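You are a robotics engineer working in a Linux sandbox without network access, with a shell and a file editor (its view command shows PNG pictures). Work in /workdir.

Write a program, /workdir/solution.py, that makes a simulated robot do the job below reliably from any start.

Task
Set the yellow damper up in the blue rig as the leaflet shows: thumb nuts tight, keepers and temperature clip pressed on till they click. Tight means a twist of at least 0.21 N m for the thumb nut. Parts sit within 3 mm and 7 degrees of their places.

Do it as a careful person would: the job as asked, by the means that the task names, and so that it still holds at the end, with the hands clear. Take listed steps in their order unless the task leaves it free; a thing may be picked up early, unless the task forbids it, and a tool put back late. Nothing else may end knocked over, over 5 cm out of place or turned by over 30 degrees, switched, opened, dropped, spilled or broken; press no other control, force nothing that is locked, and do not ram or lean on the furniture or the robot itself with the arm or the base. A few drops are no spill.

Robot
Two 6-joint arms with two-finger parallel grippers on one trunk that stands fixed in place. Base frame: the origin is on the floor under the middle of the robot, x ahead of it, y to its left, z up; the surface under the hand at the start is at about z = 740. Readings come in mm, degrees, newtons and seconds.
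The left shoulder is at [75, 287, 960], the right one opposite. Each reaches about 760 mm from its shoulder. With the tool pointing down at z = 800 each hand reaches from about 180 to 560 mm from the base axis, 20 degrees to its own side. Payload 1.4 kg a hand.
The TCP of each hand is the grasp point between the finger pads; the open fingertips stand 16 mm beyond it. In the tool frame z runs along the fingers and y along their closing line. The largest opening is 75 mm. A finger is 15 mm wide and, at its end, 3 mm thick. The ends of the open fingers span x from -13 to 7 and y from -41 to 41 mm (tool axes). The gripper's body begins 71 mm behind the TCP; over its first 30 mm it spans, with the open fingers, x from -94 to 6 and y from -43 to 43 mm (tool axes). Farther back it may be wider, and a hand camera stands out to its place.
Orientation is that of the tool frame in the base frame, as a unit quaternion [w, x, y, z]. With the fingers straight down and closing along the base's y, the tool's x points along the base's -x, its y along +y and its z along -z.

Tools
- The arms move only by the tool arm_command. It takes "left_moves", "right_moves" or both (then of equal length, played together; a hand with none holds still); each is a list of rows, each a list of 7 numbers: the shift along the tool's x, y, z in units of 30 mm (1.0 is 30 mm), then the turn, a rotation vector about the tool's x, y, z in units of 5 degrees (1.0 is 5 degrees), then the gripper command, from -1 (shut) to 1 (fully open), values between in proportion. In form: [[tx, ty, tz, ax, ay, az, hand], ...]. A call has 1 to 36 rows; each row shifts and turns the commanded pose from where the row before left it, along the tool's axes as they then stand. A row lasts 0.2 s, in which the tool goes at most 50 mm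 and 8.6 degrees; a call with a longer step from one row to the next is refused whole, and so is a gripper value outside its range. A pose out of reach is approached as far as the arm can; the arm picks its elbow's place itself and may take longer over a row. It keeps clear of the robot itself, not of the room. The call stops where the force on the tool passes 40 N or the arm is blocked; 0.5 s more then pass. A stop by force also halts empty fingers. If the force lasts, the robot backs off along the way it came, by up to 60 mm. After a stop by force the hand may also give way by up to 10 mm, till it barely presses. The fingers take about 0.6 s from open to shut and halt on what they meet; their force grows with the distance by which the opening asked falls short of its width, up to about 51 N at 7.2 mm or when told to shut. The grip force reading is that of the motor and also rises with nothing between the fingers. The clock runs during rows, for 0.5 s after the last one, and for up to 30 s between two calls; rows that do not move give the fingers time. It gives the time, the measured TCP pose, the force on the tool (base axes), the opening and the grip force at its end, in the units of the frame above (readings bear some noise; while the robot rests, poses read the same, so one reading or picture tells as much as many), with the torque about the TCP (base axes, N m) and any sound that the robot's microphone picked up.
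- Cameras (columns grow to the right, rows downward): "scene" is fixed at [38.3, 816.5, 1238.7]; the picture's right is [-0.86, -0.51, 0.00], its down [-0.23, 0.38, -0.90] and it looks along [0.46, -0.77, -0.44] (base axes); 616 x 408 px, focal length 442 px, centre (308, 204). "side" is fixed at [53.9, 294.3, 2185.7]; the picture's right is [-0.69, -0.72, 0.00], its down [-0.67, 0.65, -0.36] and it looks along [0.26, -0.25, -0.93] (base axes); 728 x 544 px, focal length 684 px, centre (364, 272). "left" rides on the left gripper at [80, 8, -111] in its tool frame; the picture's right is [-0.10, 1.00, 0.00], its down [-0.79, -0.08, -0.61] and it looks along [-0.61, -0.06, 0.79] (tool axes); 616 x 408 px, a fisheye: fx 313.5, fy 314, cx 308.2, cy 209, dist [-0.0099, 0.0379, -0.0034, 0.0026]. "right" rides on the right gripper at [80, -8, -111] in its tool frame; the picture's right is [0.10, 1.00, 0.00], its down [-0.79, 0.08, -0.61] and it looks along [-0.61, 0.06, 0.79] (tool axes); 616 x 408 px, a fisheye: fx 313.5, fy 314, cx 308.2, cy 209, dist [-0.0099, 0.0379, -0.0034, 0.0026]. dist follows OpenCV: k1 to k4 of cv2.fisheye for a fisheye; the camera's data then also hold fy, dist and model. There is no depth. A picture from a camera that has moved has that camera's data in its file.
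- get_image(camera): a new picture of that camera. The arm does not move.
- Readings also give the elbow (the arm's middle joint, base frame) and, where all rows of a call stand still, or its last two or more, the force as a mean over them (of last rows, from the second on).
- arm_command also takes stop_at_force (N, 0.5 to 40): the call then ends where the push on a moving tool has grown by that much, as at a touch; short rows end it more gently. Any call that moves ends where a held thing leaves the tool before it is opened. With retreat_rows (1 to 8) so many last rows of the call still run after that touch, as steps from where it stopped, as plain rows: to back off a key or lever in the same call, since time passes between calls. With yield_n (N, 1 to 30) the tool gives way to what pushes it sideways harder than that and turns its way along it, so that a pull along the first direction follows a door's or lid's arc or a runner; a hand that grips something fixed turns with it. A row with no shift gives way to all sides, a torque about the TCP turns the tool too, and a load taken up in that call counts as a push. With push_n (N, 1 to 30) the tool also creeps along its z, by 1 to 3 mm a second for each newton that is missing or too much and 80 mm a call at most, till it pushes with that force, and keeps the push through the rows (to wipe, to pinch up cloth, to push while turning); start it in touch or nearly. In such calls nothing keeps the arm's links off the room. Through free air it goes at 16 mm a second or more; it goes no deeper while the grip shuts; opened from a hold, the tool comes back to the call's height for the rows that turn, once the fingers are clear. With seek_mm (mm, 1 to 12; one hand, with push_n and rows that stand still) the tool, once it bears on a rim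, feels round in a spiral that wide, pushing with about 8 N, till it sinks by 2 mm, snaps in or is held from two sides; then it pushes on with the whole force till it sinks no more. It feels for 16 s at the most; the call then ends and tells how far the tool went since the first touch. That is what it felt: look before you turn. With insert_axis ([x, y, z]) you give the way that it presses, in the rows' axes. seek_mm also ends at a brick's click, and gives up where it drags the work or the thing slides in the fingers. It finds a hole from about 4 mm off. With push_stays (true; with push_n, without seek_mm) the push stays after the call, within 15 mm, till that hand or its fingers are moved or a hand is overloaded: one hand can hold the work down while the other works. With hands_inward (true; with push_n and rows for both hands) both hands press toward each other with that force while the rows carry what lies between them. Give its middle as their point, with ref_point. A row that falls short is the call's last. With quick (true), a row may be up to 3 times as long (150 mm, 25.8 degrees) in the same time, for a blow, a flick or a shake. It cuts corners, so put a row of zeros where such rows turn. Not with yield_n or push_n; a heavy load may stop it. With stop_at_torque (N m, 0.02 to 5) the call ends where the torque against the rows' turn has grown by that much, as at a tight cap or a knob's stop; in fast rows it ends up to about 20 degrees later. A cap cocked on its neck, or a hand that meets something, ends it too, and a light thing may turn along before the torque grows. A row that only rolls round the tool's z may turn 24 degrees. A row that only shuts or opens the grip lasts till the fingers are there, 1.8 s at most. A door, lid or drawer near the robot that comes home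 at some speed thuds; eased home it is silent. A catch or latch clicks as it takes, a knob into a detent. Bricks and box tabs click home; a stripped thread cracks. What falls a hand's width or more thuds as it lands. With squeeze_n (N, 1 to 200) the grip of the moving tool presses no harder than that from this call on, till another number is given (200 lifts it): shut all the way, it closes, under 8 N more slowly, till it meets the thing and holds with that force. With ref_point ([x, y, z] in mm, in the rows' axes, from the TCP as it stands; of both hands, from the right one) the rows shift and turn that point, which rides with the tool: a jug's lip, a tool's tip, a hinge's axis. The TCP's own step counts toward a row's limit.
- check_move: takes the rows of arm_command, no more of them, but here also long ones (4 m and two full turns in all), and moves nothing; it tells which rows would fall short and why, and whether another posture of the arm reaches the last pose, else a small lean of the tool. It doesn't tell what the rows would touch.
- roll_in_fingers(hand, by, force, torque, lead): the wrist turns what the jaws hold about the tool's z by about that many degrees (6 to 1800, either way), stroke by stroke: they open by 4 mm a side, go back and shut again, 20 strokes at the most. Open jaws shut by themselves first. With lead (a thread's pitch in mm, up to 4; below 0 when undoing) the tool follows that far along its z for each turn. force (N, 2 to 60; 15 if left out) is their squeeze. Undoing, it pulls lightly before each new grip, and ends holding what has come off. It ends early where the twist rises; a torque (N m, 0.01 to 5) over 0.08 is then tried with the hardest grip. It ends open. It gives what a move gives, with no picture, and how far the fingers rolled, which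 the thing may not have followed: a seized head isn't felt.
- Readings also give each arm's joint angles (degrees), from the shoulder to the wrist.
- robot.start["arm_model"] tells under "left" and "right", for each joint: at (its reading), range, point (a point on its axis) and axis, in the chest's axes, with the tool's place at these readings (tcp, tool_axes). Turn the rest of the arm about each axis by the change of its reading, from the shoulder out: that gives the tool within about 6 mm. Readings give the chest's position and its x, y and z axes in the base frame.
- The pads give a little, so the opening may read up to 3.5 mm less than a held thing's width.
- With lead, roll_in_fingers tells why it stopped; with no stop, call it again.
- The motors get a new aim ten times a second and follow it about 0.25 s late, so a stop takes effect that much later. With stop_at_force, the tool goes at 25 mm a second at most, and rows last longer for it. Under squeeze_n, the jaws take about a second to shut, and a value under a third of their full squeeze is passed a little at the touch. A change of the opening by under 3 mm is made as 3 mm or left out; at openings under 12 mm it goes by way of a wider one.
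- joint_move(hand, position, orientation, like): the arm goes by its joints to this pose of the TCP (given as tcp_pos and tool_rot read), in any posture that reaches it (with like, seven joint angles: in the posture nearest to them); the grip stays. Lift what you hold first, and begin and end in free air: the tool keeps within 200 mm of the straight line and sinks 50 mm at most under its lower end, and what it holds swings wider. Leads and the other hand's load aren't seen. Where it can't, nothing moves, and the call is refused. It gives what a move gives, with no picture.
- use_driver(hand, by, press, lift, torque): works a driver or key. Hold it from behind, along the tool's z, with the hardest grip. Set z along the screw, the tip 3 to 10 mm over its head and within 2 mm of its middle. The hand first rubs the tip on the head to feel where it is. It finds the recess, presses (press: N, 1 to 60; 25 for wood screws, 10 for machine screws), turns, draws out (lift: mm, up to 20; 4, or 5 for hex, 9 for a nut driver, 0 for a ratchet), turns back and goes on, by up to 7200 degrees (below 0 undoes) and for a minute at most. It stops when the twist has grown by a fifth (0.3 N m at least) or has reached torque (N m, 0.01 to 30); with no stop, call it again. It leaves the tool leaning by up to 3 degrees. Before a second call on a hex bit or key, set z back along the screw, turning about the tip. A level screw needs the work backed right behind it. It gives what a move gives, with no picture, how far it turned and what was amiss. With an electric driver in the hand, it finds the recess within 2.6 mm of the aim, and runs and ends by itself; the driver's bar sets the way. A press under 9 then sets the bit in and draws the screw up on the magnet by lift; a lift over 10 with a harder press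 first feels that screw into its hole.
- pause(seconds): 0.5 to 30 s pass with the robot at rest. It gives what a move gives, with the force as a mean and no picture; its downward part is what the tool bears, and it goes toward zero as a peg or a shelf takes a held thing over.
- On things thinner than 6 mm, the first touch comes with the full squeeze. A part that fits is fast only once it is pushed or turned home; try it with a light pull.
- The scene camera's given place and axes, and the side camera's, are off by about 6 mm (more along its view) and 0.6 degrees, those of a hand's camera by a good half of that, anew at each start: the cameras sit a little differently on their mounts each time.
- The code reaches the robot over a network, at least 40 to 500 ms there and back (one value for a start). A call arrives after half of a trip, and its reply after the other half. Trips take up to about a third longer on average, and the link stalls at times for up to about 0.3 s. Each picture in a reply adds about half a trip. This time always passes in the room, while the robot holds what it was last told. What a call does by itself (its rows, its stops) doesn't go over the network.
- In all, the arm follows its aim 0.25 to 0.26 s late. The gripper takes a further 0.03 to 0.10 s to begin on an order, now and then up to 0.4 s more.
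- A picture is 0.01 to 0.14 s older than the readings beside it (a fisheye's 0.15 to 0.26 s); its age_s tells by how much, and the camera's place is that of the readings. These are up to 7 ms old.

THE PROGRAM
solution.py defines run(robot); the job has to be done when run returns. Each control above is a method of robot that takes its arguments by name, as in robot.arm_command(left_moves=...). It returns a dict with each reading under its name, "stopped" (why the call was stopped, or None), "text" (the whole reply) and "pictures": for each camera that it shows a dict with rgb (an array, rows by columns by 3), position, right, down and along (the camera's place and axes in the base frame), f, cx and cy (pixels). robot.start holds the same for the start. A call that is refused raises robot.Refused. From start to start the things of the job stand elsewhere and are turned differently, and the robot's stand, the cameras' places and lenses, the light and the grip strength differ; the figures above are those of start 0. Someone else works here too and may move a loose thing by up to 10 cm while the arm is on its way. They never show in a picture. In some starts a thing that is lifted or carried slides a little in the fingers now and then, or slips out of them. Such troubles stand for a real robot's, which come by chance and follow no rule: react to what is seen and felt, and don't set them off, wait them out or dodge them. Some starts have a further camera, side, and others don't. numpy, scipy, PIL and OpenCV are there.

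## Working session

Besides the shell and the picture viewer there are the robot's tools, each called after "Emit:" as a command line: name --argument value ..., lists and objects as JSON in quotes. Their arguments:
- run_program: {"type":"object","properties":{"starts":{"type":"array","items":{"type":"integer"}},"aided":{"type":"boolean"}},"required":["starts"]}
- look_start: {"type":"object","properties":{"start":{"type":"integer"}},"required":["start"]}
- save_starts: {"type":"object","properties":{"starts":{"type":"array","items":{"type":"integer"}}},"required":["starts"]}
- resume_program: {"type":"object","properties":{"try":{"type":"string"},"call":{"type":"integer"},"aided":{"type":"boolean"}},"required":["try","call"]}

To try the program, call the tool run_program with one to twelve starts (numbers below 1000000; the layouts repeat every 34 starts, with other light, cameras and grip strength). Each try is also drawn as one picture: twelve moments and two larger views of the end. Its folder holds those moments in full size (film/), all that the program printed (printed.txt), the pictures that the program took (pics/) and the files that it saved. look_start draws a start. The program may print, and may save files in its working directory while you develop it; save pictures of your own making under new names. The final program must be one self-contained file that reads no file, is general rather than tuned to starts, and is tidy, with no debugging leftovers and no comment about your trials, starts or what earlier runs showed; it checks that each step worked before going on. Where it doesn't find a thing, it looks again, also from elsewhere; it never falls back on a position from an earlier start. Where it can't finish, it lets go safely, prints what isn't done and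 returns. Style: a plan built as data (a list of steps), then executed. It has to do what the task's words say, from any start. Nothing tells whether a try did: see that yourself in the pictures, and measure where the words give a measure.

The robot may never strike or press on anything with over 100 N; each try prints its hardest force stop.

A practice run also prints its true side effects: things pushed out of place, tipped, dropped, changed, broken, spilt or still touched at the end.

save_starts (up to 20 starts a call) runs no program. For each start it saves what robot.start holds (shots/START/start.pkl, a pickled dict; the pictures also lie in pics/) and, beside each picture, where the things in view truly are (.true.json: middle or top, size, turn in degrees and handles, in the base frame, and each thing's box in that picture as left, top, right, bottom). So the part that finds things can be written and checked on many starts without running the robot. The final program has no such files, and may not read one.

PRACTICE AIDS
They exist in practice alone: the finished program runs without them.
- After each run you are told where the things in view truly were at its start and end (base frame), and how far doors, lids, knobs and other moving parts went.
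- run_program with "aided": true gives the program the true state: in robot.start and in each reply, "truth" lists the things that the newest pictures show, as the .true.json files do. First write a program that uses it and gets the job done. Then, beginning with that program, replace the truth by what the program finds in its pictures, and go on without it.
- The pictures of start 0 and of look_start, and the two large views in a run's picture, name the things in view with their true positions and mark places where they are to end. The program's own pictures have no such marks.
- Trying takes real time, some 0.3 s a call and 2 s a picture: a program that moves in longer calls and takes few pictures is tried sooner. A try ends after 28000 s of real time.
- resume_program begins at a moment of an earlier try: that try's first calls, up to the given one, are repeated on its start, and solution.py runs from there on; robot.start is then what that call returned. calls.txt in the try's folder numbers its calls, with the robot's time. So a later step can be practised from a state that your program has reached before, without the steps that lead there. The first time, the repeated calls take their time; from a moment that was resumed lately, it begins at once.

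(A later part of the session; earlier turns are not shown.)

```bash
cd /workdir && cat src/k_bench.py src/i_plan.py
```

```text
# ---------------------------------------------------------------- the bench: what is where, and how to get there

def note(*words):
    pass


def surest_fit(views, thing, about, near, wide, others=()):
    """Fits a thing to views within the near spread, unless a fit from farther off is clearly better.
    The spreads are covariances of the six-part step."""
    best = fit_edges(views, [thing.body], about, near, others, (6, 3, 2))
    variances, axes = np.linalg.eigh(wide[:3, :3])
    tries = [(np.zeros(3), wide, (14, 8, 4, 2, 2))]
    tries += [(way * np.sqrt(variances[axis]) * axes[:, axis], 4 * near, (6, 3, 2)) for axis in (1, 2) for way in (-0.9, 0.9)]
    bar = best.support + 0.07 + 4 / max(best.count, 20)
    for shift, spread, reaches in tries:
        fit = fit_edges(views, [(thing.kind.shape, shifted(thing.pose, shift))], about + shift, spread, others, reaches)
        fit.step[:3] += shift
        if fit.support > bar:
            best, bar = fit, fit.support
    return best


class Bench:
    def __init__(self, robot):
        self.hands = [Hand(robot, name) for name in SIDES]
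        self.loose, self.placed = [], []
        self.working = None
        self.chance = np.random.default_rng(0)

    def bodies(self, *without):
        things = [thing for thing in self.loose + self.placed if thing not in without]
        return [(RIG, frame()), (PEDESTAL, self.hands[0].base), *(thing.body for thing in things)]

    def terrain(self, *without, extra=()):
        return Terrain([*self.bodies(*without), *extra])

    def survey(self):
        """Looks all over the table, calibrates the arms on the rig, and finds the parts."""
        views = []
        for hand in self.hands:
            hand.fix_aim()
            hand.swing(lookout(hand.side, *PARKING))
        for hand in self.hands:
            for place in LOOKOUTS:
                hand.swing(lookout(hand.side, *place), 1)
                views.append(hand.look())
            hand.swing(lookout(hand.side, *PARKING))
        calibrate(self.hands, views)
        for hand in self.hands:
            hand.wood = wood_colour([view for view in views if view.hand is hand])
        self.take_stock(views, TOP)
        if self.missing():
            self.search(TOP)
        note("surveyed", views)

    def take_stock(self, views, area):
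        """Brings up to date what lies in an area that the views show."""
        for thing in list(self.loose):
            if is_inside(area, thing.pose) and thing.kind is not LEAFLET:
                seen = Thing(thing.kind, thing.pose)
                fit = settle(closest_views(views, seen), seen, self.bodies(thing), (4, 2, 2), 1.5)
                if fit.count > 20 and fit.support < 0.8 * thing.kind.plainly:
                    self.loose.remove(thing)
        self.loose += Seeker(views, area, self.bodies()).resting([kind for kind in self.missing() if kind is not WASHER])
        for stand, y in itertools.product(self.loose_ones(STAND), (-30, 30)):
            washer = Thing(WASHER, stand.pose @ flat(0, y, 19))
            if WASHER in self.missing() and all(thing.apart(washer.pose) > 10 for thing in self.loose_ones(WASHER)):
                fit = settle(closest_views(views, washer), washer, self.bodies(stand), (4, 2, 2), 1)
                note("washer", fit.support, fit.count, fit.step)
                self.loose += [washer] * (fit.support > WASHER.plainly)
        note("missing", [kind.name for kind in self.missing()])

    def loose_ones(self, kind):
        return [thing for thing in self.loose if thing.kind is kind]

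    def missing(self):
        kinds = list(TO_FIND)
        for thing in self.loose + self.placed:
            kinds.remove(thing.kind)
        return kinds

    def search(self, area, kind=None, dropped=False):
        """Looks over an area from new places and takes stock of it, or seeks a kind of part that was dropped there."""
        area, views = np.clip(area, TOP[:, :1], TOP[:, 1:]), []
        counts = np.maximum(np.ptp(area, axis=1) // 170, 2).astype(int)
        xs, ys = (np.linspace(*span, 2 * count + 1)[1::2] for span, count in zip(area, counts))
        for column, y in enumerate(ys):
            for x in xs[::(-1) ** column]:
                point = np.array([x, y, 10]) + (20, 20, 0) * self.chance.uniform(-1, 1, 3)
                views += self.inspect(self.nearest_hand(point), point, distance=230)
        if views and not dropped:
            self.take_stock(views, area)
        if views and kind in self.missing():
            self.loose += self.find_fallen(views, kind, area)

    def find_fallen(self, views, kind, area):
        """Looks closely at what may be a fallen part. Returns it in a list, if it is one."""
        spots = [(0, -30, 19), (0, 30, 19), *cells([(-24, 25), (-54, 55)], 8.0, 12).reshape(-1, 3)]
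        perches, tried = [stand.pose @ flat(*spot) for stand in self.loose_ones(STAND) for spot in spots if kind is WASHER], []
        for guess in Seeker(views, area, self.bodies()).fallen(kind, perches):
            if len(tried) < 4 and all(norm(guess.middle - place) > 25 for place in tried):
                tried.append(guess.middle)
                views = self.inspect(self.nearest_hand(guess.middle), guess.middle, 3, 140 + kind.shape.reach)
                note("closer", guess.middle, tilt_of(guess.pose), len(views))
                near = guess.middle[:2, None] + np.array([-30, 30]) * kind.shape.reach / 15
                thing = views and self.make_out([self.set_right(view) for view in views], kind, near, perches)
                if thing:
                    return [thing]
        return []

    def make_out(self, views, kind, area, perches):
        """The fallen part that close views show in an area, if there is one."""
        others = self.bodies()
        things = Seeker(views, area, others).fallen(kind, perches)[:6]
        supports = [settle_leaning(views, thing, others) * (colour_share(views, thing, others) > 0.4) for thing in things]
        note("made out", [(thing.middle, round(tilt_of(thing.pose)), round(support, 2)) for thing, support in zip(things, supports)])
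        return things[np.argmax(supports)] if max(supports, default=0) > 0.38 else None

    def nearest_hand(self, point):
        return min(self.hands, key=lambda hand: norm(apply(hand.base, shoulder(hand.side)) - point) - 40 * (hand is self.working))

    def travel(self, hand, pose, grip=None):
        """Goes over everything to a pose, with what the hand holds."""
        if self.working is not hand:
            self.park()
        self.working = hand
        points = [finger_points(hand.opening, 0), HOUSING]
        if grip:
            skin = apply(grip.held, skin_of(grip.thing.kind.shape, 8.0))
            points += [skin, skin - max(grip.give - 12, 0) * hand.pose[2, :3]]
        hand.fix_aim(anew=True)
        path = route(hand, pose, np.vstack(points), self.terrain(grip and grip.thing))
        hand.follow(path, 1, lead=hand.leads_to_bear(path, grip.thing.kind.weight, grip.middle) if grip else 0)
        if np.abs(hand.joints - path[-1]).max() > 8:
            hand.lose_aim()
            raise Setback("the arm didn't get where it was sent")

    def park(self):
        """Takes the working hand out of the way."""
        if self.working:
            self.travel(self.working, self.working.pose_at(lookout(self.working.side, *PARKING)))
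            self.working = None

    def inspect(self, hand, point, count=1, distance=170.0):
        """Views of a point from above, from different sides."""
        views, terrain = [], self.terrain()
        tools = np.vstack([viewpoints(hand, point, terrain, distance * farther) for farther in (1, 1.2, 1.45)])
        sights = (tools @ hand.mount)[:, :3, 3] - point
        costs = 25 * norm(sights) / distance + norm(hand.joints_for(tools) - hand.joints) / 60 + self.chance.random(len(tools))
        sights /= norm(sights)[:, None]
        costs -= 12 * sights[:, 2]
        for _ in range(count if len(tools) else 0):
            best = costs.argmin()
            self.travel(hand, tools[best])
            views.append(hand.look())
            costs += 60 * np.maximum(sights @ sights[best] - 0.85, 0)
        return views

    def sight_rig(self, view):
        """How the rig is seen to be shifted from where the arm's readings have it."""
        eye = view.pose[:3, 3]
        fit = fit_edges([view], [(RIG, frame())], eye, (0.8, 0.8, 0.8, 0.25, 0.25, 0.25), self.bodies()[1:], (5, 3, 2))
        note("rig", view, [(RIG, nudged(frame(), fit.step, eye))], fit)
        return nudged(frame(), fit.step, eye)

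    def set_right(self, view):
        """Corrects a view's pose by the rig that it shows."""
        view.pose = inverse(self.sight_rig(view)) @ view.pose
        return view


# ---------------------------------------------------------------- planning grasps and routes

GAP = 5.0  # between an open finger and its part
FIELD = np.array([[-420, 420], [-760, 760]])
REGRASP_COST, TIPPING_COST = 12.0, 60.0


class Terrain:
    """How high things stand over each square millimetre of the table."""

    def __init__(self, bodies):
        self.heights = np.zeros(np.ptp(FIELD, axis=1), np.float32)
        for shape, pose in bodies:
            points = apply(pose, skin_of(shape, 2.5 if shape in (LEAFLET.shape, PEDESTAL) else 0.9))
            np.maximum.at(self.heights, self.index(points), points[:, 2])
        self.grown = {}

    def index(self, points):
        return tuple(np.clip(points[..., axis] - low + 0.5, 0, high - low - 1).astype(np.int32)
                     for axis, (low, high) in enumerate(FIELD))

    def within(self, radius):
        """The greatest height within a radius of each cell."""
        if radius not in self.grown:
            span = np.arange(-int(radius), int(radius) + 1)
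            disc = np.hypot(span, span[:, None]) <= radius if radius < 15 else np.ones((len(span),) * 2)
            self.grown[radius] = cv2.dilate(self.heights, disc.astype(np.uint8))
        return self.grown[radius]

    def headroom(self, points, radius):
        """How far sets of points (..., n, 3) are above everything within a radius."""
        return (points[..., 2] - self.within(radius)[self.index(points)]).min(-1)

    def free_spots(self, room, count):
        """Places spread over the near part of the table that have that much room about them."""
        spots = cells([(-240, 60), (-440, 441)], 0.0, 20).reshape(-1, 3)
        rooms = cv2.distanceTransform((self.heights < 1).astype(np.uint8), cv2.DIST_L2, 5)[self.index(spots)]
        merits, chosen = np.where(rooms > room, np.minimum(rooms, room + 30) - np.abs(spots[:, 1]) / 8, -np.inf), []
        while len(chosen) < count and np.isfinite(merits.max()):
            chosen.append(spots[merits.argmax()])
            merits[norm(spots - chosen[-1]) < 75] = -np.inf
        return chosen


def arm_room(hand, joints, terrain):
    """How far the wrist and forearm stay from everything on the table."""
    elbow, cuff, wrist = np.moveaxis(apply(hand.base, skeleton(hand.side, joints + hand.offsets)[1][..., 2:5, :]), -2, 0)
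    spine = np.stack([wrist, cuff, 0.7 * cuff + 0.3 * elbow, 0.4 * cuff + 0.6 * elbow], -2)
    return terrain.headroom(spine, 50) - 50


def finger_points(widths, gap=GAP):
    """Points (..., n, 3) that bound the fingers between shut on these widths and open."""
    half = np.asarray(widths)[..., None, None] / 2 * Y
    finger = np.concatenate([INNER_FACE + half, OUTER_FACE + half + gap * Y], -2)
    return np.concatenate([finger, finger * (1, -1, 1)], -2)


def carried(poses, points):
    return points @ np.swapaxes(poses[..., :3, :3], -1, -2) + poses[..., None, :3, 3]


class Grasps:
    def __init__(self, kind, poses, widths, costs):
        copies = np.array([flat(0, 0, 0, yaw) for yaw in np.arange(0, 360, 360 / kind.symmetry)])
        self.poses = copies[:, None] @ np.array(poses)  # of the tool in the part's frame: (copies, grasps, 4, 4)
        self.widths, self.costs = np.array(widths), np.array(costs)


@functools.cache
def grasps_of(kind, rescue):
    poses, widths, costs = [], [], []
    for (point, axis, width, cost, spot), swing in itertools.product(kind.holds + kind.rescues * rescue, range(0, 360, 5)):
        along = turn(axis, swing) @ np.cross(axis, np.cross(axis, Y if abs(axis[2]) > 0.9 else Z))
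        along /= norm(along)
        pose = frame(point, np.c_[np.cross(axis, along), axis, along]) @ frame(-spot)
        if rescue or min(rest[2, :3] @ along for rest in kind.rests) < -0.35:
            hand = np.vstack([finger_points(width + 2 * GAP, 0), HOUSING])
            if kind.shape.distance(apply(pose, hand)).min() > 3:
                poses.append(pose), widths.append(width), costs.append(cost)
    return Grasps(kind, poses, widths, costs)


def grasp_costs(hand, grasps, pose, terrain, lift=15, push=0):
    """What each grasp costs on a part at a pose: infinite where the hand can't get there and lift it.
    push: the newtons with which the part has to be pressed down."""
    tools = pose @ grasps.poses
    costs = np.full(tools.shape[:2], np.inf)
    chosen = np.nonzero((tools[..., 2, 2] < -0.36) & (np.abs(tools[..., 2, 1]) < 0.62))
    tools = tools[chosen]
    joints = hand.joints_for(tools)
    room = np.minimum(slack(joints), slack(hand.joints_for(tools + (frame(lift * Z) - frame()))) + 3)
    room = np.minimum(room, trunk_gap(forward(hand.side, joints)) / 2 - 1)
    keep = room > 3
    keep[keep] = (terrain.headroom(carried(tools[keep], HOUSING), 6) > 3) & (arm_room(hand, joints[keep], terrain) > 5)
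    tools, joints, room, chosen = tools[keep], joints[keep], room[keep], tuple(index[keep] for index in chosen)
    fingers = carried(tools.astype(np.float32), finger_points(grasps.widths[chosen[1]]).astype(np.float32))
    pitch = np.degrees(np.arcsin(tools[:, 2, 0]))
    cost = 40 / (room - 1) + ((pitch + 12) / 25) ** 2 + (joints[:, 5] / 100) ** 2 + np.maximum(12.5 - joints[:, 2] / 4, 0) ** 2
    cost += 30 * np.maximum(np.abs(tools[:, 2, 1]) - 0.42, 0)
    origins = np.linalg.inv(grasps.poses[chosen])[:, :3, 3]
    cost += 2 * (push * np.abs(leads_to_press(hand.side, joints + hand.offsets, origins)).max(-1) / MOST_LEAD) ** 3
    housings = carried(tools, HOUSING)
    cost += 20 * (terrain.headroom(housings, 11) < 3) + 3 * (terrain.headroom(housings, 18) < 8)
    for radius, penalty in ((0, np.inf), (1.5, 6), (3, 3), (5, 1.5), (8, 0.5)):
        cost += np.where(terrain.headroom(fingers, radius) > 1.2, 0, penalty)
    costs[chosen] = cost
    return costs


def strokes(costs):
    """For the costs (..., copies, grasps) on a nut: the cost and the degrees of the best clockwise stroke from each."""
    worst = np.maximum.accumulate([np.roll(costs, count, -2) for count in range(9)])[1:]
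    totals = np.moveaxis(worst, 0, -1) + 24 / np.arange(1, 9)
    return totals.min(-1) - 3, (totals.argmin(-1) + 1) * 360 / ROUND


@dataclass
class Transfer:
    hand: Hand
    grasp: np.ndarray   # the tool's pose in the part's frame
    width: float
    target: np.ndarray  # the part's pose when it is let go
    final: bool
    stroke: float       # how far the hand can turn it there
    cost: float


def resting_places(thing, rests, terrain, spots):
    """Poses in which a thing can be set down on the table in one of these rests, at these spots or at free ones."""
    skin = skin_of(thing.kind.shape, 4.0)
    spots = [spot * (1, 1, 0) for spot in spots] + terrain.free_spots(min(thing.kind.shape.reach, 25) + 10, 9 - len(rests) * thing.tumbled)
    for spot, rest in itertools.product(spots, rests):
        for yaw in np.arange(0, thing.kind.period(rest), 15 if len(rests) < 3 else 30):
            pose = flat(*spot, yaw) @ rest
            points = apply(pose, skin)
            if terrain.within(8)[terrain.index(points)].max() < 1 and points[:, 0].min() > TOP[0, 0] + 15:
                yield pose


def tippings(thing):
    """A tumbled thing turned part of the way up, just over the table: let go so, it falls the rest of the way."""
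    axis = np.cross(thing.pose[:3, 2], Z)
    axis = axis / norm(axis) if norm(axis) > 0.3 else thing.pose[:3, 1]
    return [shifted(lying(thing.kind.shape, turn(axis, degrees) @ thing.pose[:3, :3]), 3 * Z)
            for degrees in (78, 66, 54) if degrees < tilt_of(thing.pose) + 10]


def detours(thing):
    """The ways to set a thing down on its way, each as: its poses on the table, the cost of the best plan so far
    above which they are worth trying, and the cost of going on from there where that can't be planned ahead."""
    yield thing.kind.rests, REGRASP_COST + 6, np.inf
    if thing.tumbled:
        yield tippings(thing), TIPPING_COST, TIPPING_COST
        yield [lying(thing.kind.shape, thing.pose[:3, :3])], 3 * TIPPING_COST, np.inf


def goal_costs(hand, grasps, step, terrain):
    """What each grasp costs where the step ends, and how far it can turn the part there."""
    costs = grasp_costs(hand, grasps, shifted(step.goal, step.drop * Z), terrain,
                        step.entry - step.seat[2] - step.drop + 8, 30 * (step.finish == "click"))
    return strokes(costs) if step.finish == "screw" else (costs, np.zeros_like(costs))


def spins(thing):
    """The poses that are all the same for a thing, but offer different grasps."""
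    return [thing.pose @ flat(0, 0, 0, yaw) for yaw in ((0, 5, 10) if thing.spin == 0 else (0,))]


def plan_transfer(hands, thing, step, terrain, shunned=(), aside=False, rescue=False):
    """The first move of the cheapest way to bring a thing to its goal, by way of the table if need be.
    shunned: (hand, tool pose) of grasps that have failed. aside: it has to go to a free place first.
    rescue: it may be held in any way at all."""
    grasps = grasps_of(thing.kind, rescue or thing.tumbled)

    def costs_at(pose):
        return np.array([grasp_costs(hand, grasps, pose, terrain) for hand in hands])

    thing.pose = min(spins(thing), key=lambda pose: (costs_at(pose) + grasps.costs).min())
    start = costs_at(thing.pose)
    for hand, tool in shunned:
        alike = np.einsum("sgij,ij->sg", (thing.pose @ grasps.poses)[..., :3, :3], tool[:3, :3]) > 2.9
        start[hands.index(hand)] += 4 * alike
    last_costs, stroke_angles = np.swapaxes([goal_costs(hand, grasps, step, terrain) for hand in hands], 0, 1)
    targets, ends, onward = [step.goal], last_costs.min(1)[None], np.zeros(1)
    spots = [] if aside else [thing.middle if thing.tumbled else thing.pose[:3, 3]]
    for rests, bearable, afterwards in () if step.carries(thing) else detours(thing):
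        if aside or (ends + onward[:, None, None] + start.min(1) + grasps.costs).min() > bearable:
            places = list(resting_places(thing, rests, terrain, spots))
            targets, ends = targets + places, np.array([*ends, *(costs_at(place).min(1) for place in places)])
            onward = np.r_[onward, [afterwards + tilt_of(place) / 2 for place in places]]
            steady = np.isinf(onward)
            for _ in range(3):
                by_grasp = (ends + onward[:, None, None]).min(0) + grasps.costs
                onward[steady] = REGRASP_COST + (ends[steady] + by_grasp).min((1, 2), initial=np.inf)
    onward[0] = np.inf if aside else 0
    totals = ends + onward[:, None, None] + start.min(1) + grasps.costs
    target, hand, grasp = np.unravel_index(totals.argmin(), totals.shape)
    if not np.isfinite(totals.min()):
        return None
    copies = [costs[hand, :, grasp].argmin() for costs in (start, costs_at(targets[target]) if target else last_costs)]
    first, last = grasps.poses[copies, grasp]
    return Transfer(hands[hand], first, grasps.widths[grasp], targets[target] @ last @ inverse(first), target == 0,
                    stroke_angles[hand, copies[1], grasp], totals.min())


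def pick_cost(hands, thing, terrain, rescue=False):
    """What the easiest grasp on a thing costs."""
    grasps = grasps_of(thing.kind, rescue or thing.tumbled)
    return min((grasp_costs(hand, grasps, pose, terrain) + grasps.costs).min() for hand in hands for pose in spins(thing))


def approach(thing, transfer):
    """The line along which a hand backs off from a grasp, and how far it has to go to clear the thing."""
    tool = thing.pose @ transfer.grasp
    line = (Z - tool[:3, 2]) / norm(Z - tool[:3, 2])
    fingers = apply(tool, finger_points(transfer.width + 2 * GAP, 0))
    return line, max([14] + [far + 2 for far in range(12, 70, 2) if thing.distance(fingers + far * line).min() < 6])


def route(hand, end, points, terrain):
    """Joint angles that take the hand from where it is to a pose, lifting points (tool frame) over everything."""
    blend = np.r_[np.zeros(4), np.linspace(0, 1, 25), np.ones(4)]
    start, goal = hand.joints_for(hand.pose), hand.joints_for(end)
    poses = hand.pose_at(start + blend[:, None] * (goal - start))
    ramps = np.clip(np.minimum(np.arange(len(blend)), np.arange(len(blend))[::-1]) / 4, 0, 1)
    for _ in range(3):
        poses[:, 0, 3] += ramps * np.maximum(14 - trunk_gap(forward(hand.side, hand.joints_for(poses))), 0)
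    rooms = np.minimum(terrain.headroom(carried(poses, points), 22), arm_room(hand, hand.joints_for(poses), terrain))
    lifts = np.maximum(18 - rooms, 0)
    poses[:, 2, 3] += ramps * np.max(lifts - 400 * np.abs(blend - blend[:, None]), 1)
    path = np.clip(hand.joints_for(hand.within_reach(poses)), LOWEST + 3, HIGHEST - 3)
    return paced(hand.side, [hand.joints, *path[1:-1], goal])


def viewpoints(hand, point, terrain, distance=170.0):
    """Tool poses from which the hand's camera has a point in the clear part of its picture."""
    sight = hand.mount[:3, :3] @ turn(X, 17) @ Z
    tools = np.array([frame(point, pointing(heading(hand.side, apply(inverse(hand.base), point)) + yaw, pitch))
                      for yaw in range(-105, 106, 15) for pitch in range(-30, 51, 10)])
    tools = tools @ frame(-hand.mount[:3, 3] - distance * sight)
    joints = hand.joints_for(tools)
    clear = terrain.headroom(carried(tools, np.vstack([finger_points(FULL_OPENING, 0), HOUSING])), 22) > 12
    clear &= (arm_room(hand, joints, terrain) > 15) & (joints[:, 2] > BENT + 6)
    eyes = (tools @ hand.mount)[:, :3, 3]
    lines = point + np.linspace(0.25, 1, 40)[:, None] * (eyes[:, None] - point)
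    return tools[clear & (terrain.headroom(lines, 3) > 0) & (slack(joints) > 5) & (trunk_gap(forward(hand.side, joints)) > 12)]
```

```bash
cd /workdir && cat src/j_steps.py src/l_fitter.py src/m_run.py
```

```text
# ---------------------------------------------------------------- the plan

@dataclass(frozen=True, eq=False)
class Step:
    label: str
    kind: Kind
    seat: tuple        # where the part's origin ends on the rig
    entry: float       # the origin's height at which the part meets its pins
    bases: tuple = ()  # the parts that carry it, if the rig itself doesn't
    drop: float = 0.0  # how far over its seat it may be let go
    finish: str = "rest"  # or "click", or "screw"
    play: float = 3.0  # how far off its pins' middles it may lie
    stride: float = 2.0  # how far apart the places are at which its pins are felt for

    @property
    def goal(self):
        return flat(*self.seat)

    def carries(self, thing, depth=-1):
        """Whether a thing is on this step's pins, by that depth at the least."""
        if thing.kind is not self.kind or tilt_of(thing.pose) > 12:
            return False
        off = thing.eyes - apply(self.goal, self.kind.eyes)
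        return norm(off[:, :2]).max() < 8 and -4 < off[:, 2].min() and off[:, 2].max() < self.entry - self.seat[2] - depth


PINS = ((LOAD_CELL, (0, 147)), (CROSSHEAD, (0, -103)))
STUDS = (("left", (-66, 92)), ("right", (-66, -108)))
STEPS = [
    Step("load cell on its pad", LOAD_CELL, (0, 147, 20), 42, stride=1.3),
    Step("crosshead on the carriage", CROSSHEAD, (0, -103, 20), 42, stride=1.3),
    *(Step(f"spacer on the {base.name} pin", SPACER, (*pin, 40), 91, (base,), 2) for base, pin in PINS),
    Step("damper on both pins", DAMPER, (0, 22, 44), 83, (LOAD_CELL, CROSSHEAD), play=6.5),
    *(Step(f"bush in the eye on the {base.name} pin", BUSH, (*pin, 52.8), 91, (base,), 6) for base, pin in PINS),
    *(Step(f"washer on the {base.name} pin", WASHER, (*pin, 80), 91, (base,), 3) for base, pin in PINS),
    *(Step(f"thumb nut tight on the {base.name} pin", NUT, (*pin, 83), 91, (base,), 0, "screw") for base, pin in PINS),
    Step("sensor on its studs", SENSOR, (-66, -8, 30), 45.5, stride=1.3),
    *(Step(f"keeper on the {name} stud", KEEPER, (*stud, 42), 50.5, (), 0, "click", stride=1.2) for name, stud in STUDS),
    Step("temperature clip on the green band", CLIP, (0, 87, 54), 72, (DAMPER,), 0, "click", stride=1.3),
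    Step("saddle on its posts", SADDLE, (0, 27, 80), 101.5, stride=1.3),
    Step("first weight on the saddle", WEIGHT, (0, 27, 92), 125, (SADDLE,)),
    Step("second weight on the saddle", WEIGHT, (0, 27, 106), 125, (SADDLE,)),
]
TO_FIND = [LEAFLET, DAMPER, STAND, SENSOR, SADDLE, LOAD_CELL, CROSSHEAD, WEIGHT, WEIGHT, CLIP,
           NUT, NUT, SPACER, SPACER, BUSH, BUSH, KEEPER, KEEPER, WASHER, WASHER]


def step_for(kind):
    return next(step for step in STEPS if step.kind is kind)


# ---------------------------------------------------------------- fitting the parts

ATTEMPTS = 10
AWKWARD = 14.0  # the cost of a grasp that is better avoided
PUSHES = (18, 26, 34, 42, 50, 58)  # N
# Where a pin is felt for, in strides along the camera's line of sight, in which it judges worst, and across it.
HOPS = [(-0.4, 0), (-1.4, 0), (0.6, 0), (-0.7, -1), (-0.7, 1), (-2.4, 0), (-0.6, 0), (1.6, 0),
        (-1.8, -1), (-1.8, 1), (0.4, -1), (0.4, 1), (-3.3, 0)]
THREAD_PITCH, MOST_TURNING = 1.5, 2600
TIGHT = 0.42  # N m, twice what the task asks


@dataclass
class Grip:
    hand: Hand
    thing: Thing
    taken: np.ndarray  # the thing's pose in the tool frame when the fingers shut, or since it last slid
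    width: float

    def __post_init__(self):
        self.held, self.origin = self.taken, self.thing.pose

    @property
    def pose(self):
        return self.hand.pose @ self.held

    @property
    def middle(self):
        return apply(self.held, self.thing.kind.shape.middle)

    @property
    def bearing(self):
        """The leads with which the arm takes up the thing's weight."""
        return -self.thing.kind.weight * leads_to_press(self.hand.side, self.hand.joints + self.hand.offsets, self.middle)

    @property
    def holds(self):
        return self.hand.opening == 0 and self.hand.width > max(self.width - 4, 2)

    @property
    def give(self):
        """How far the thing could slide down and still be held."""
        pinch, skin = apply(self.hand.pose, FINGER_END), apply(self.pose, skin_of(self.thing.kind.shape, 2.0))
        return (skin - pinch)[norm((skin - pinch)[:, :2]) < 12, 2].max(initial=0) + 4

    @property
    def grasps(self):
        return Grasps(self.thing.kind, [inverse(self.held)], [self.width], [0])

    def tool_for(self, pose):
        return pose @ inverse(self.held)

    def check(self):
        if not self.holds:
            raise Setback("it slipped out of the fingers")
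        self.thing.pose = self.pose


def tolerances(kind, sideways, upward):
    """How closely a part has to be brought to a pose, along and about the three axes."""
    extent = np.abs(kind.shape.points).max(0)
    spin = 3 if kind.symmetry == ROUND else np.clip(57 * sideways / extent[:2].max(), 0.25, 1)
    return np.r_[sideways, sideways, upward, np.clip(70 / extent[1::-1], 0.6, 1.5), spin]


class Fitter(Bench):
    def __init__(self, robot):
        super().__init__(robot)
        self.grip = self.doubtful = None
        self.shunned, self.dropped = [], set()

    def carry_out(self, step):
        """Does a step, starting it anew after each setback. Returns whether it is done."""
        self.shunned = []
        self.listen()
        for _ in range(ATTEMPTS):
            try:
                self.put_right(step)
                self.bring_forward(step)
                self.fit(step)
                return True
            except Setback as setback:
                print(f"{step.label}: {setback}")
                note("SETBACK", str(setback))
        return False

    def listen(self):
        for hand in self.hands:
            hand.heard = ""

    @property
    def clicked(self):
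        return any(sound in hand.heard for hand in self.hands for sound in ("snap", "click"))

    def bring_forward(self, step):
        """Moves the parts beside the rig that this step would put out of the hands' reach."""
        for thing in list(self.loose):
            if thing.kind.holds and thing.kind is not step.kind and RIG.distance(thing.pose[:3, 3]) < 160:
                later = self.terrain(thing, extra=[(step.kind.shape, step.goal)])
                cost = pick_cost(self.hands, thing, later)
                if cost > AWKWARD and cost > pick_cost(self.hands, thing, self.terrain(thing)) + 2:
                    self.move_aside(thing)

    def make_room(self, thing):
        """Moves a part aside that keeps the hands from this one."""
        def is_free(*without):
            return np.isfinite(pick_cost(self.hands, thing, self.terrain(*without), True))

        for other in () if is_free(thing) else self.loose:
            if other.kind.holds and other.distance(thing.middle) < 150 and is_free(thing, other):
                return self.move_aside(other)

    def move_aside(self, thing):
        transfer = plan_transfer(self.hands, thing, step_for(thing.kind), self.terrain(thing), self.shunned, True)
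        note("aside", thing.kind.name, thing.pose[:3, 3], transfer and transfer.target[:3, 3])
        if transfer:
            self.set_down(self.take_hold(thing, transfer), transfer.target)

    def fit(self, step):
        thing, transfer = self.choose(step)
        while not transfer.final:
            self.set_down(self.take_hold(thing, transfer), transfer.target)
            if thing.tumbled:
                raise Setback("it had to be tipped over")
            thing, transfer = self.choose(step)
        on_pins = step.carries(thing)
        grip = self.take_hold(thing, transfer)
        goal = shifted(grip.pose, (step.seat[2] - grip.pose[2, 3]) * Z)
        if not on_pins or step.finish == "screw" and not self.catches_thread(grip, transfer.stroke):
            goal = self.thread_on(grip, step, transfer)
        {"rest": self.lower, "click": self.press_home, "screw": self.screw_down}[step.finish](grip, step, goal, transfer)
        self.let_go(grip)
        if step.kind is BUSH and thing.pose[2, 3] > step.seat[2] + 12:
            self.shake_in(thing)
        self.confirm(thing, step, self.goal_on_bases(step, transfer.target), grip.hand)

    def choose(self, step):
        """The part for a step, the leftmost first as the steps go from left to right, and how to move it."""
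        if not self.loose_ones(step.kind):
            self.search(TOP, step.kind, step.kind in self.dropped)
        things = sorted(self.loose_ones(step.kind), key=lambda thing: (not step.carries(thing), thing.tumbled, -thing.pose[1, 3]))
        for rescue, thing in itertools.product((False, True), things):
            transfer = plan_transfer(self.hands, thing, step, self.terrain(thing), self.shunned, rescue=rescue)
            if transfer:
                note("==", step.label, transfer.hand.name, transfer.cost, transfer.width, transfer.final, transfer.stroke, "pitch",
                     -np.degrees(np.arcsin((thing.pose @ transfer.grasp)[2, 0])), "at", apply(transfer.grasp, FINGER_END), thing.pose[:3, 3])
                return thing, transfer
        if not things:
            raise Setback("it is nowhere to be seen")
        self.make_room(things[0])
        self.doubtful = things[0]
        raise Setback("no hand could take it")

    def put_right(self, step):
        """After a setback: frees the hand, and finds the part again."""
        grip = self.grip
        if grip and grip.holds and grip.thing in self.loose:
            grip.hand.relax()
            held = Thing(grip.thing.kind, grip.pose)
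            if not (step.carries(held, 5) or step.carries(held) and (self.clicked or self.is_pinned(grip))):
                self.put_aside(grip)
        if self.grip:
            self.let_go(grip)
        if self.doubtful and self.doubtful not in self.placed:
            self.find_again(self.doubtful, step)
        self.doubtful = None

    def find_again(self, thing, step):
        """Looks for a part on its pins, then about where it was last, then all over the table."""
        kind, place = thing.kind, thing.pose[:3, 3]
        if thing in self.loose:
            self.loose.remove(thing)
        if thing.handled:
            self.dropped.add(kind)
        if kind is step.kind and norm(place[:2] - step.seat[:2]) < 25:
            thing = Thing(kind, self.goal_on_bases(step, step.goal), True)
            if self.sight_on_pins(self.inspect_on_rig(self.nearest_hand(place), thing), thing, step):
                self.loose.append(thing)
        for area in (place[:2, None] + (-150, 150), TOP):
            if kind in self.missing():
                self.search(area, kind, kind in self.dropped)
        self.dropped.intersection_update(self.missing())

    def sight_loose(self, thing, hand, over):
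        """Finds a thing's exact pose, from the pose over it or else from where it shows better."""
        near, wide = covariance((0.8, 0.8, 0.6, 0, 0, thing.spin)), covariance((5, 5, 0.6, 0, 0, 4 * thing.spin))
        for elsewhere in (False, True):
            for view in self.inspect(hand, thing.middle) if elsewhere else [hand.look()]:
                if elsewhere:
                    self.travel(hand, over)
                fit = surest_fit([view], thing, thing.pose[:3, 3], near, wide, self.bodies(thing))
                seen = nudged(thing.pose, fit.step)
                hidden = view.hidden(apply(thing.pose, thing.kind.shape.points), self.bodies(thing), 1.5).mean()
                note("pick look", view, [(thing.kind.shape, seen)], fit, hidden)
                if fit.support > 0.5 and thing.apart(seen) > 8:
                    thing.pose, self.doubtful = seen, None
                    raise Setback("it has shifted")
                if fit.support > thing.kind.plainly and thing.apart(seen) <= 8 and (elsewhere or hidden < 0.5):
                    return seen
        raise Setback("it isn't where it was")

    def take_hold(self, thing, transfer):
        hand, self.doubtful = transfer.hand, thing
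        hand.opening = min(transfer.width + 2 * GAP, FULL_OPENING)
        line, clear = approach(thing, transfer)
        over = hand.within_reach(shifted(thing.pose @ transfer.grasp, (clear + 16) * line))
        self.shunned.append((hand, over))
        self.travel(hand, over)
        seen = self.sight_loose(thing, hand, over)
        thing.pose, thing.handled, tool = seen, True, seen @ transfer.grasp
        self.grip = grip = Grip(hand, thing, inverse(transfer.grasp), transfer.width)
        for far, tolerance in ((clear, (1.2, 1.2, 4, 2, 2, 1.5)), (0, (1.2, 1.2, 1.3, 1.5, 1.5, 1.5))):
            hand.slide(shifted(tool, far * line), hold=1)
            hand.home_in(shifted(tool, far * line), FINGER_END, tolerance)
        if thing.kind is WASHER and apply(transfer.grasp, FINGER_END)[2] > 6.5:
            hand.dip(FINGER_END, apply(tool, FINGER_END)[2] - 4)  # flat on a top, it is pinched with the fingertips on that
        hand.set_grip(0, 1)
        note("shut", hand.width, transfer.width, difference(hand.pose @ frame(FINGER_END), tool @ frame(FINGER_END)))
        if abs(hand.width + 1 - transfer.width) > 3.5:
            hand.set_grip(min(transfer.width + 2 * GAP, FULL_OPENING), 2)
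            raise Setback("the fingers didn't shut on it as they should")
        pinch = inverse(hand.pose) @ tool @ frame(FINGER_END)
        squared = np.r_[-pinch[1, 3] * Y, np.degrees(np.cross(pinch[:3, 1], Y))]
        grip.held = grip.taken = nudged(inverse(hand.pose) @ seen, squared, pinch[:3, 3])
        grip.width = hand.width
        return grip

    def carry(self, grip, pose):
        """Lifts the held thing and takes it to well over a pose."""
        hand, height = grip.hand, max(grip.give + 4, 20)
        hand.slide(hand.within_reach(shifted(hand.pose, 30 * Z)), 6, lead=grip.bearing)
        grip.check()
        self.travel(hand, hand.within_reach(grip.tool_for(shifted(pose, height * Z))), grip)

    def set_down(self, grip, pose):
        self.carry(grip, pose)
        try:
            self.sight_held(grip.hand.look(), grip)
            self.dip_onto(grip, pose, 3, 1.0)
        finally:
            self.let_go(grip)
        grip.thing.pose = frame((*grip.thing.pose[:2, 3], pose[2, 3]), pose[:3, :3])
        self.doubtful = grip.thing if grip.thing.tumbled else None

    def put_aside(self, grip):
        """Sets the held thing down on the table wherever that is easiest."""
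        terrain, grasps = self.terrain(grip.thing), grip.grasps
        places = [grip.origin, *resting_places(grip.thing, grip.thing.kind.rests, terrain, [grip.origin[:3, 3]])]
        costs = np.array([grasp_costs(grip.hand, grasps, place, terrain)[:, 0] for place in places])
        place, turned = np.unravel_index(costs.argmin(), costs.shape)
        self.set_down(grip, places[place] @ grasps.poses[turned, 0] @ grip.held)

    def let_go(self, grip):
        hand = grip.hand
        hand.relax()
        grip.thing.pose, self.grip = grip.pose, None
        hand.set_grip(min(grip.width + 2 * GAP + 1, FULL_OPENING), 2)
        hand.slide(shifted(hand.pose, 30 * Z), 6)

    def sight_held(self, view, grip):
        """Finds how the thing sits in the fingers. Returns whether it is made out there."""
        grip.check()
        tool, kind = grip.hand.pose, grip.thing.kind
        pose, about = tool @ grip.taken, apply(tool, FINGER_END)
        near, wide = covariance((0.8, 0.5, 0.8, 0.5, 1.5, 0.5), tool), covariance((4, 0.5, 4, 1, 8, 1), tool)
        fit = surest_fit([view], Thing(kind, pose), about, near, wide)
        if fit.support < 0.25:
            slides = [nudged(pose, np.r_[-fall * Z, swing * tool[:3, 1]], about)
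                      for fall in np.arange(0, grip.give + 8, 6) for swing in range(-45, 46, 15)]
            fits = [(fit_edges([view], [(kind.shape, slid)], about, wide), slid) for slid in slides]
            fit, pose = max([(fit, pose), *(pair for pair in fits if pair[0].support > 0.4 and pair[0].count > 30)],
                            key=lambda pair: pair[0].support)
        grip.held = inverse(tool) @ nudged(pose, fit.step, about)
        note("held", view, [(kind.shape, grip.pose)], fit)
        change = difference(grip.held, grip.taken)
        if norm(apply(grip.held @ inverse(grip.taken), FINGER_END) - FINGER_END) > 3 or norm(change[3:]) > 5:
            grip.taken = grip.held
        return fit.support > 0.18

    def sight_base(self, view, rig, base):
        """Finds how far a placed part has shifted within its play."""
        others = [(shape, rig @ pose) for shape, pose in self.bodies(base)[1:]]
        pose = rig @ base.pose
        fit = fit_edges([view], [(base.kind.shape, pose)], pose[:3, 3], (1, 0.5, 0, 0, 0, 1), others, (4, 2, 2))
        if fit.support > 0.3:
            base.pose = inverse(rig) @ nudged(pose, fit.step)
        note("base", view, [(base.kind.shape, rig @ base.pose)], fit)

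    def goal_on_bases(self, step, target):
        """The target, moved along with the parts that carry it."""
        bases = [thing for thing in self.placed if thing.kind in step.bases]
        if not bases:
            return target
        seats = np.array([step_for(base.kind).seat for base in bases])
        shifts = (np.array([base.pose[:3, 3] for base in bases]) - seats) * (1, 1, 0)
        spin = np.degrees(np.polyfit(seats[:, 1], -shifts[:, 0], 1)[0]) if len(bases) > 1 else 0
        return nudged(target, np.r_[shifts.mean(0), 0, 0, spin])

    def sight_goal(self, grip, step, target):
        """From one picture: where the held thing has to go, as the arm's readings have it."""
        view, taken = grip.hand.look(), grip.taken
        if not self.sight_held(view, grip):
            raise Setback("it isn't to be made out in the fingers")
        if grip.taken is not taken:
            grasps = Grasps(step.kind, [inverse(step.goal) @ grip.tool_for(target)], [grip.width], [0])
            if np.isinf(goal_costs(grip.hand, grasps, step, self.terrain(grip.thing))[0][0, 0]):
                raise Setback("it has slid too far in the fingers")
        rig = self.sight_rig(view)
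        for base in self.placed:
            if base.kind in step.bases:
                self.sight_base(view, rig, base)
        return rig @ self.goal_on_bases(step, target)

    def hover(self, grip, pose, sideways, upward):
        tool = grip.tool_for(pose)
        grip.hand.slide(tool, hold=1)
        grip.hand.home_in(tool, grip.held[:3, 3], tolerances(grip.thing.kind, sideways, upward))

    def dip_onto(self, grip, pose, depth, sideways=0.45):
        """From just above, lowers the held thing through a pose. Returns how far below it it got."""
        hand, point = grip.hand, grip.held[:3, 3]
        line = hand.dip_line(point)[0]
        self.hover(grip, shifted(pose, -3.5 * line), 1.0, 2)
        hand.home_in(grip.tool_for(shifted(pose, (pose[2, 3] - max(grip.pose[2, 3], pose[2, 3] + 1.5)) * line)), point,
                     tolerances(grip.thing.kind, sideways, 1.5))
        note("over", difference(grip.pose, pose), line)
        return pose[2, 3] - hand.dip(point, pose[2, 3] - depth)

    def thread_on(self, grip, step, transfer):
        """Starts a held thing on its pins. Returns its goal, as the arm's readings have it."""
        hand, target, lift = grip.hand, transfer.target, step.entry - step.seat[2]
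        self.carry(grip, shifted(target, lift * Z))
        self.hover(grip, shifted(self.sight_goal(grip, step, target), (lift + 6) * Z), 1.5, 3)
        for hop in HOPS:
            goal = self.sight_goal(grip, step, target)
            sight = (grip.pose - hand.pose @ hand.mount)[:3, 3] * (1, 1, 0)
            goal = shifted(goal, step.stride * (hop[0] * sight + hop[1] * np.cross(Z, sight)) / norm(sight))
            self.listen()
            sunk = self.dip_onto(grip, shifted(goal, lift * Z), 8)
            note("dipped", sunk, difference(grip.pose, goal), hand.force)
            entered = sunk > 4 and norm((grip.pose - goal)[:2, 3]) < step.play + 1.2
            if self.catches_thread(grip, transfer.stroke) if step.finish == "screw" else entered or self.clicked:
                return goal
            hand.slide(shifted(hand.pose, (goal[2, 3] + lift + 7 - grip.pose[2, 3]) * Z))
        raise Setback("it wouldn't go on")

    def lower(self, grip, step, goal, transfer):
        """Slides a thing down its pins. The damper and the clip have so much play that they are set down by sight."""
        high = grip.pose[2, 3] - goal[2, 3]
        if step.kind is DAMPER and high > 6 or step.kind is CLIP and not self.clicked:
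            self.hover(grip, shifted(goal, 6 * Z), 1, 2)
            self.dip_onto(grip, self.sight_goal(grip, step, transfer.target), 2)
        elif high > 4 or step.finish == "rest":
            grip.hand.slide(grip.tool_for(shifted(goal, (step.drop - 2) * Z)), 4, 2, touching=True)
        note("down", difference(grip.pose, goal), grip.hand.force)
        if norm((grip.pose - goal)[:2, 3]) > 8:
            raise Setback("it has gone beside its pin")

    def shake_in(self, bush):
        """Moves the damper's eye to and fro under a bush that has stopped on its rim, for the bush to drop in."""
        damper, step = next(thing for thing in self.placed if thing.kind is DAMPER), step_for(DAMPER)
        transfer = plan_transfer(self.hands, damper, step, self.terrain(damper), self.shunned)
        if not transfer:
            raise Setback("no hand can take the damper")
        note("shake", transfer.hand.name, transfer.cost, apply(transfer.grasp, FINGER_END))
        grip = self.take_hold(damper, transfer)
        hand, goal = grip.hand, self.sight_goal(grip, step, step.goal)
        goal = shifted(goal, (grip.pose[2, 3] - goal[2, 3]) * Z)
        pivot = max(apply(goal, DAMPER.eyes), key=lambda eye: norm(eye - bush.pose[:3, 3]))
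        poses = [nudged(goal, np.array([0, 2.5 * np.sin(phase), 0, 0, 0, 1.1 * np.sin(9 * phase)]), pivot)
                 for phase in np.linspace(0, 2 * np.pi, 2 * MOST_ROWS)]
        path = hand.joints_for(np.array([hand.pose] + [grip.tool_for(pose) for pose in poses]))
        note("before", difference(grip.pose, goal))
        hand.follow(path[1:] + hand.joints - path[0], touching=True, lead=0.7 * grip.bearing)
        note("shaken", difference(grip.pose, goal), hand.force)
        self.let_go(grip)
        damper.pose, self.doubtful = self.goal_on_bases(step, step.goal), bush

    def press_home(self, grip, step, goal, transfer):
        """Presses a thing on, harder each time, till it clicks."""
        self.lower(grip, step, goal, transfer)
        hand, joints = grip.hand, grip.hand.joints
        for force in PUSHES:
            hand.push(joints, force, grip.held[:3, 3])
            note("push", force, hand.heard, difference(grip.pose, goal), hand.force)
            if self.clicked:
                return
            grip.check()
        raise Setback("it didn't click")

    def is_pinned(self, grip):
        """Tries by a light push sideways whether the held thing is on a pin."""
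        hand, tool, before = grip.hand, grip.hand.pose, grip.pose
        hand.slide(shifted(tool, (0, 11, 1.5)), hold=2, touching=True)
        moved = grip.pose[1, 3] - before[1, 3]
        note("pushed sideways", difference(grip.pose, before))
        hand.slide(shifted(tool, (moved > 5) * 2 * Z), hold=1, touching=True)
        return moved < 5

    def catches_thread(self, grip, stroke):
        """Gives a nut a first turn on its pin. Returns whether it has caught."""
        hand, centre = grip.hand, grip.pose[:3, 3]
        lead = 3 * leads_to_press(hand.side, hand.joints + hand.offsets, grip.held[:3, 3])
        hand.wheel(hand.pose, centre, 0, -min(stroke, 45), touching=True, lead=lead, may_stop=True, stop_at_torque=TIGHT)
        return self.is_pinned(grip)

    def screw_down(self, grip, step, goal, transfer):
        """Turns a nut that has caught its thread, stroke by stroke, till two strokes running stop at the twist."""
        hand, stroke, turned, stops = grip.hand, transfer.stroke, 0, 0
        first = min(grip.pose[2, 3], step.entry - 1) - step.seat[2]
        while turned < MOST_TURNING:
            left = max(first - THREAD_PITCH * turned / 360, 0)
            nut = shifted(goal, left * Z)
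            tool, centre = grip.tool_for(nut), nut[:3, 3]
            hand.relax()
            hand.set_grip(grip.width + 2 * GAP, 1)
            hand.wheel(tool, centre, wrap(yaw_of(grip.pose) - yaw_of(nut)), 0, hold=2)
            hand.set_grip(0, 1)
            grip.check()
            stopped = hand.wheel(tool, centre, 0, -stroke, 7.5 if left > 1 else 2.5 if stops else 4, touching=True,
                                 may_stop=True, stop_at_torque=TIGHT)
            angle = abs(wrap(yaw_of(nut) - yaw_of(grip.pose)))
            turned += angle
            stops = stops + 1 if stopped and "torque" in stopped else 0
            note("stroke", angle, stopped, turned, hand.torque, grip.pose[:3, 3] - centre, hand.heard)
            if stops > 1 and angle < 30:
                return
        raise Setback("it doesn't get tight")

    def inspect_on_rig(self, hand, thing):
        """Two views of a thing on the rig: from two sides, or of the two ends of a long one."""
        return [self.set_right(view) for eye in thing.eyes for view in self.inspect(hand, eye + 15 * Z, 2 // len(thing.eyes))]

    def sight_on_pins(self, views, thing, step):
        """Fits a thing at each height from its seat to the top of its pins. Returns whether it is there."""
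        spin = 0 if thing.kind.symmetry == ROUND else 1.5
        near, others = covariance((0.7 + spin / 2, 0.7 + spin / 2, 1.5, 0.5, 0.5, spin)), self.bodies(thing)
        tries = [Thing(thing.kind, shifted(thing.pose, z * Z)) for z in np.arange(0, step.entry - step.seat[2] + 3, 3)]
        fits = [fit_edges(views, [one.body], one.pose[:3, 3], near, others, (6, 3, 2)) for one in tries]
        if spin:
            fits[0] = surest_fit(views, thing, thing.pose[:3, 3], near, covariance((4, 4, 1, 2, 3, 2)), others)
        best = np.argmax([fit.support + 0.03 * (fit is fits[0]) for fit in fits])
        thing.pose = nudged(tries[best].pose, fits[best].step)
        for view in views:
            note("after", view, [thing.body], fits[best], [round(fit.support, 2) for fit in fits])
        behind = fit_edges(views, others, thing.middle, (0.6, 0.6, 0.3, 0, 0, 0), (), (3, 2), thing.body)
        note("there", fits[best].support, behind.support, colour_share(views, thing, others))
        return fits[best].support > max(0.3, behind.support) and colour_share(views, thing, others) > 0.25

    def confirm(self, thing, step, goal, hand):
        """Checks by sight that a thing sits in its place."""
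        seats = apply(goal, thing.kind.eyes)
        for close_by in (norm((seats - apply(hand.pose, FINGER_END))[:, :2]).max() < 50, False):
            thing.pose = goal
            views = [self.set_right(hand.look())] if close_by else self.inspect_on_rig(hand, thing)
            there, off = self.sight_on_pins(views, thing, step), thing.eyes - seats
            if there and norm(off[:, :2]).max() < step.play and np.abs(off[:, 2]).max() < 2.8:
                thing.pose, self.doubtful = flat(*thing.pose[:2, 3], goal[2, 3], yaw_of(thing.pose)), None
                self.loose.remove(thing)
                self.placed.append(thing)
                return
        raise Setback("it doesn't sit in its place")

    def stand_down(self, step):
        """Lets go of anything still held, and takes the hands clear."""
        self.doubtful = None
        for _ in range(3):
            with contextlib.suppress(Setback):
                self.put_right(step)
                self.park()
                return


def run(robot):
    fitter, to_do = Fitter(robot), list(STEPS)
    try:
        fitter.survey()
        while to_do and fitter.carry_out(to_do[0]):
            print("done:", to_do.pop(0).label)
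    except (Setback, robot.Refused) as trouble:
        print("gave up:", trouble)
    fitter.stand_down((to_do or STEPS)[0])
    for step in to_do:
        print("NOT done:", step.label)
```

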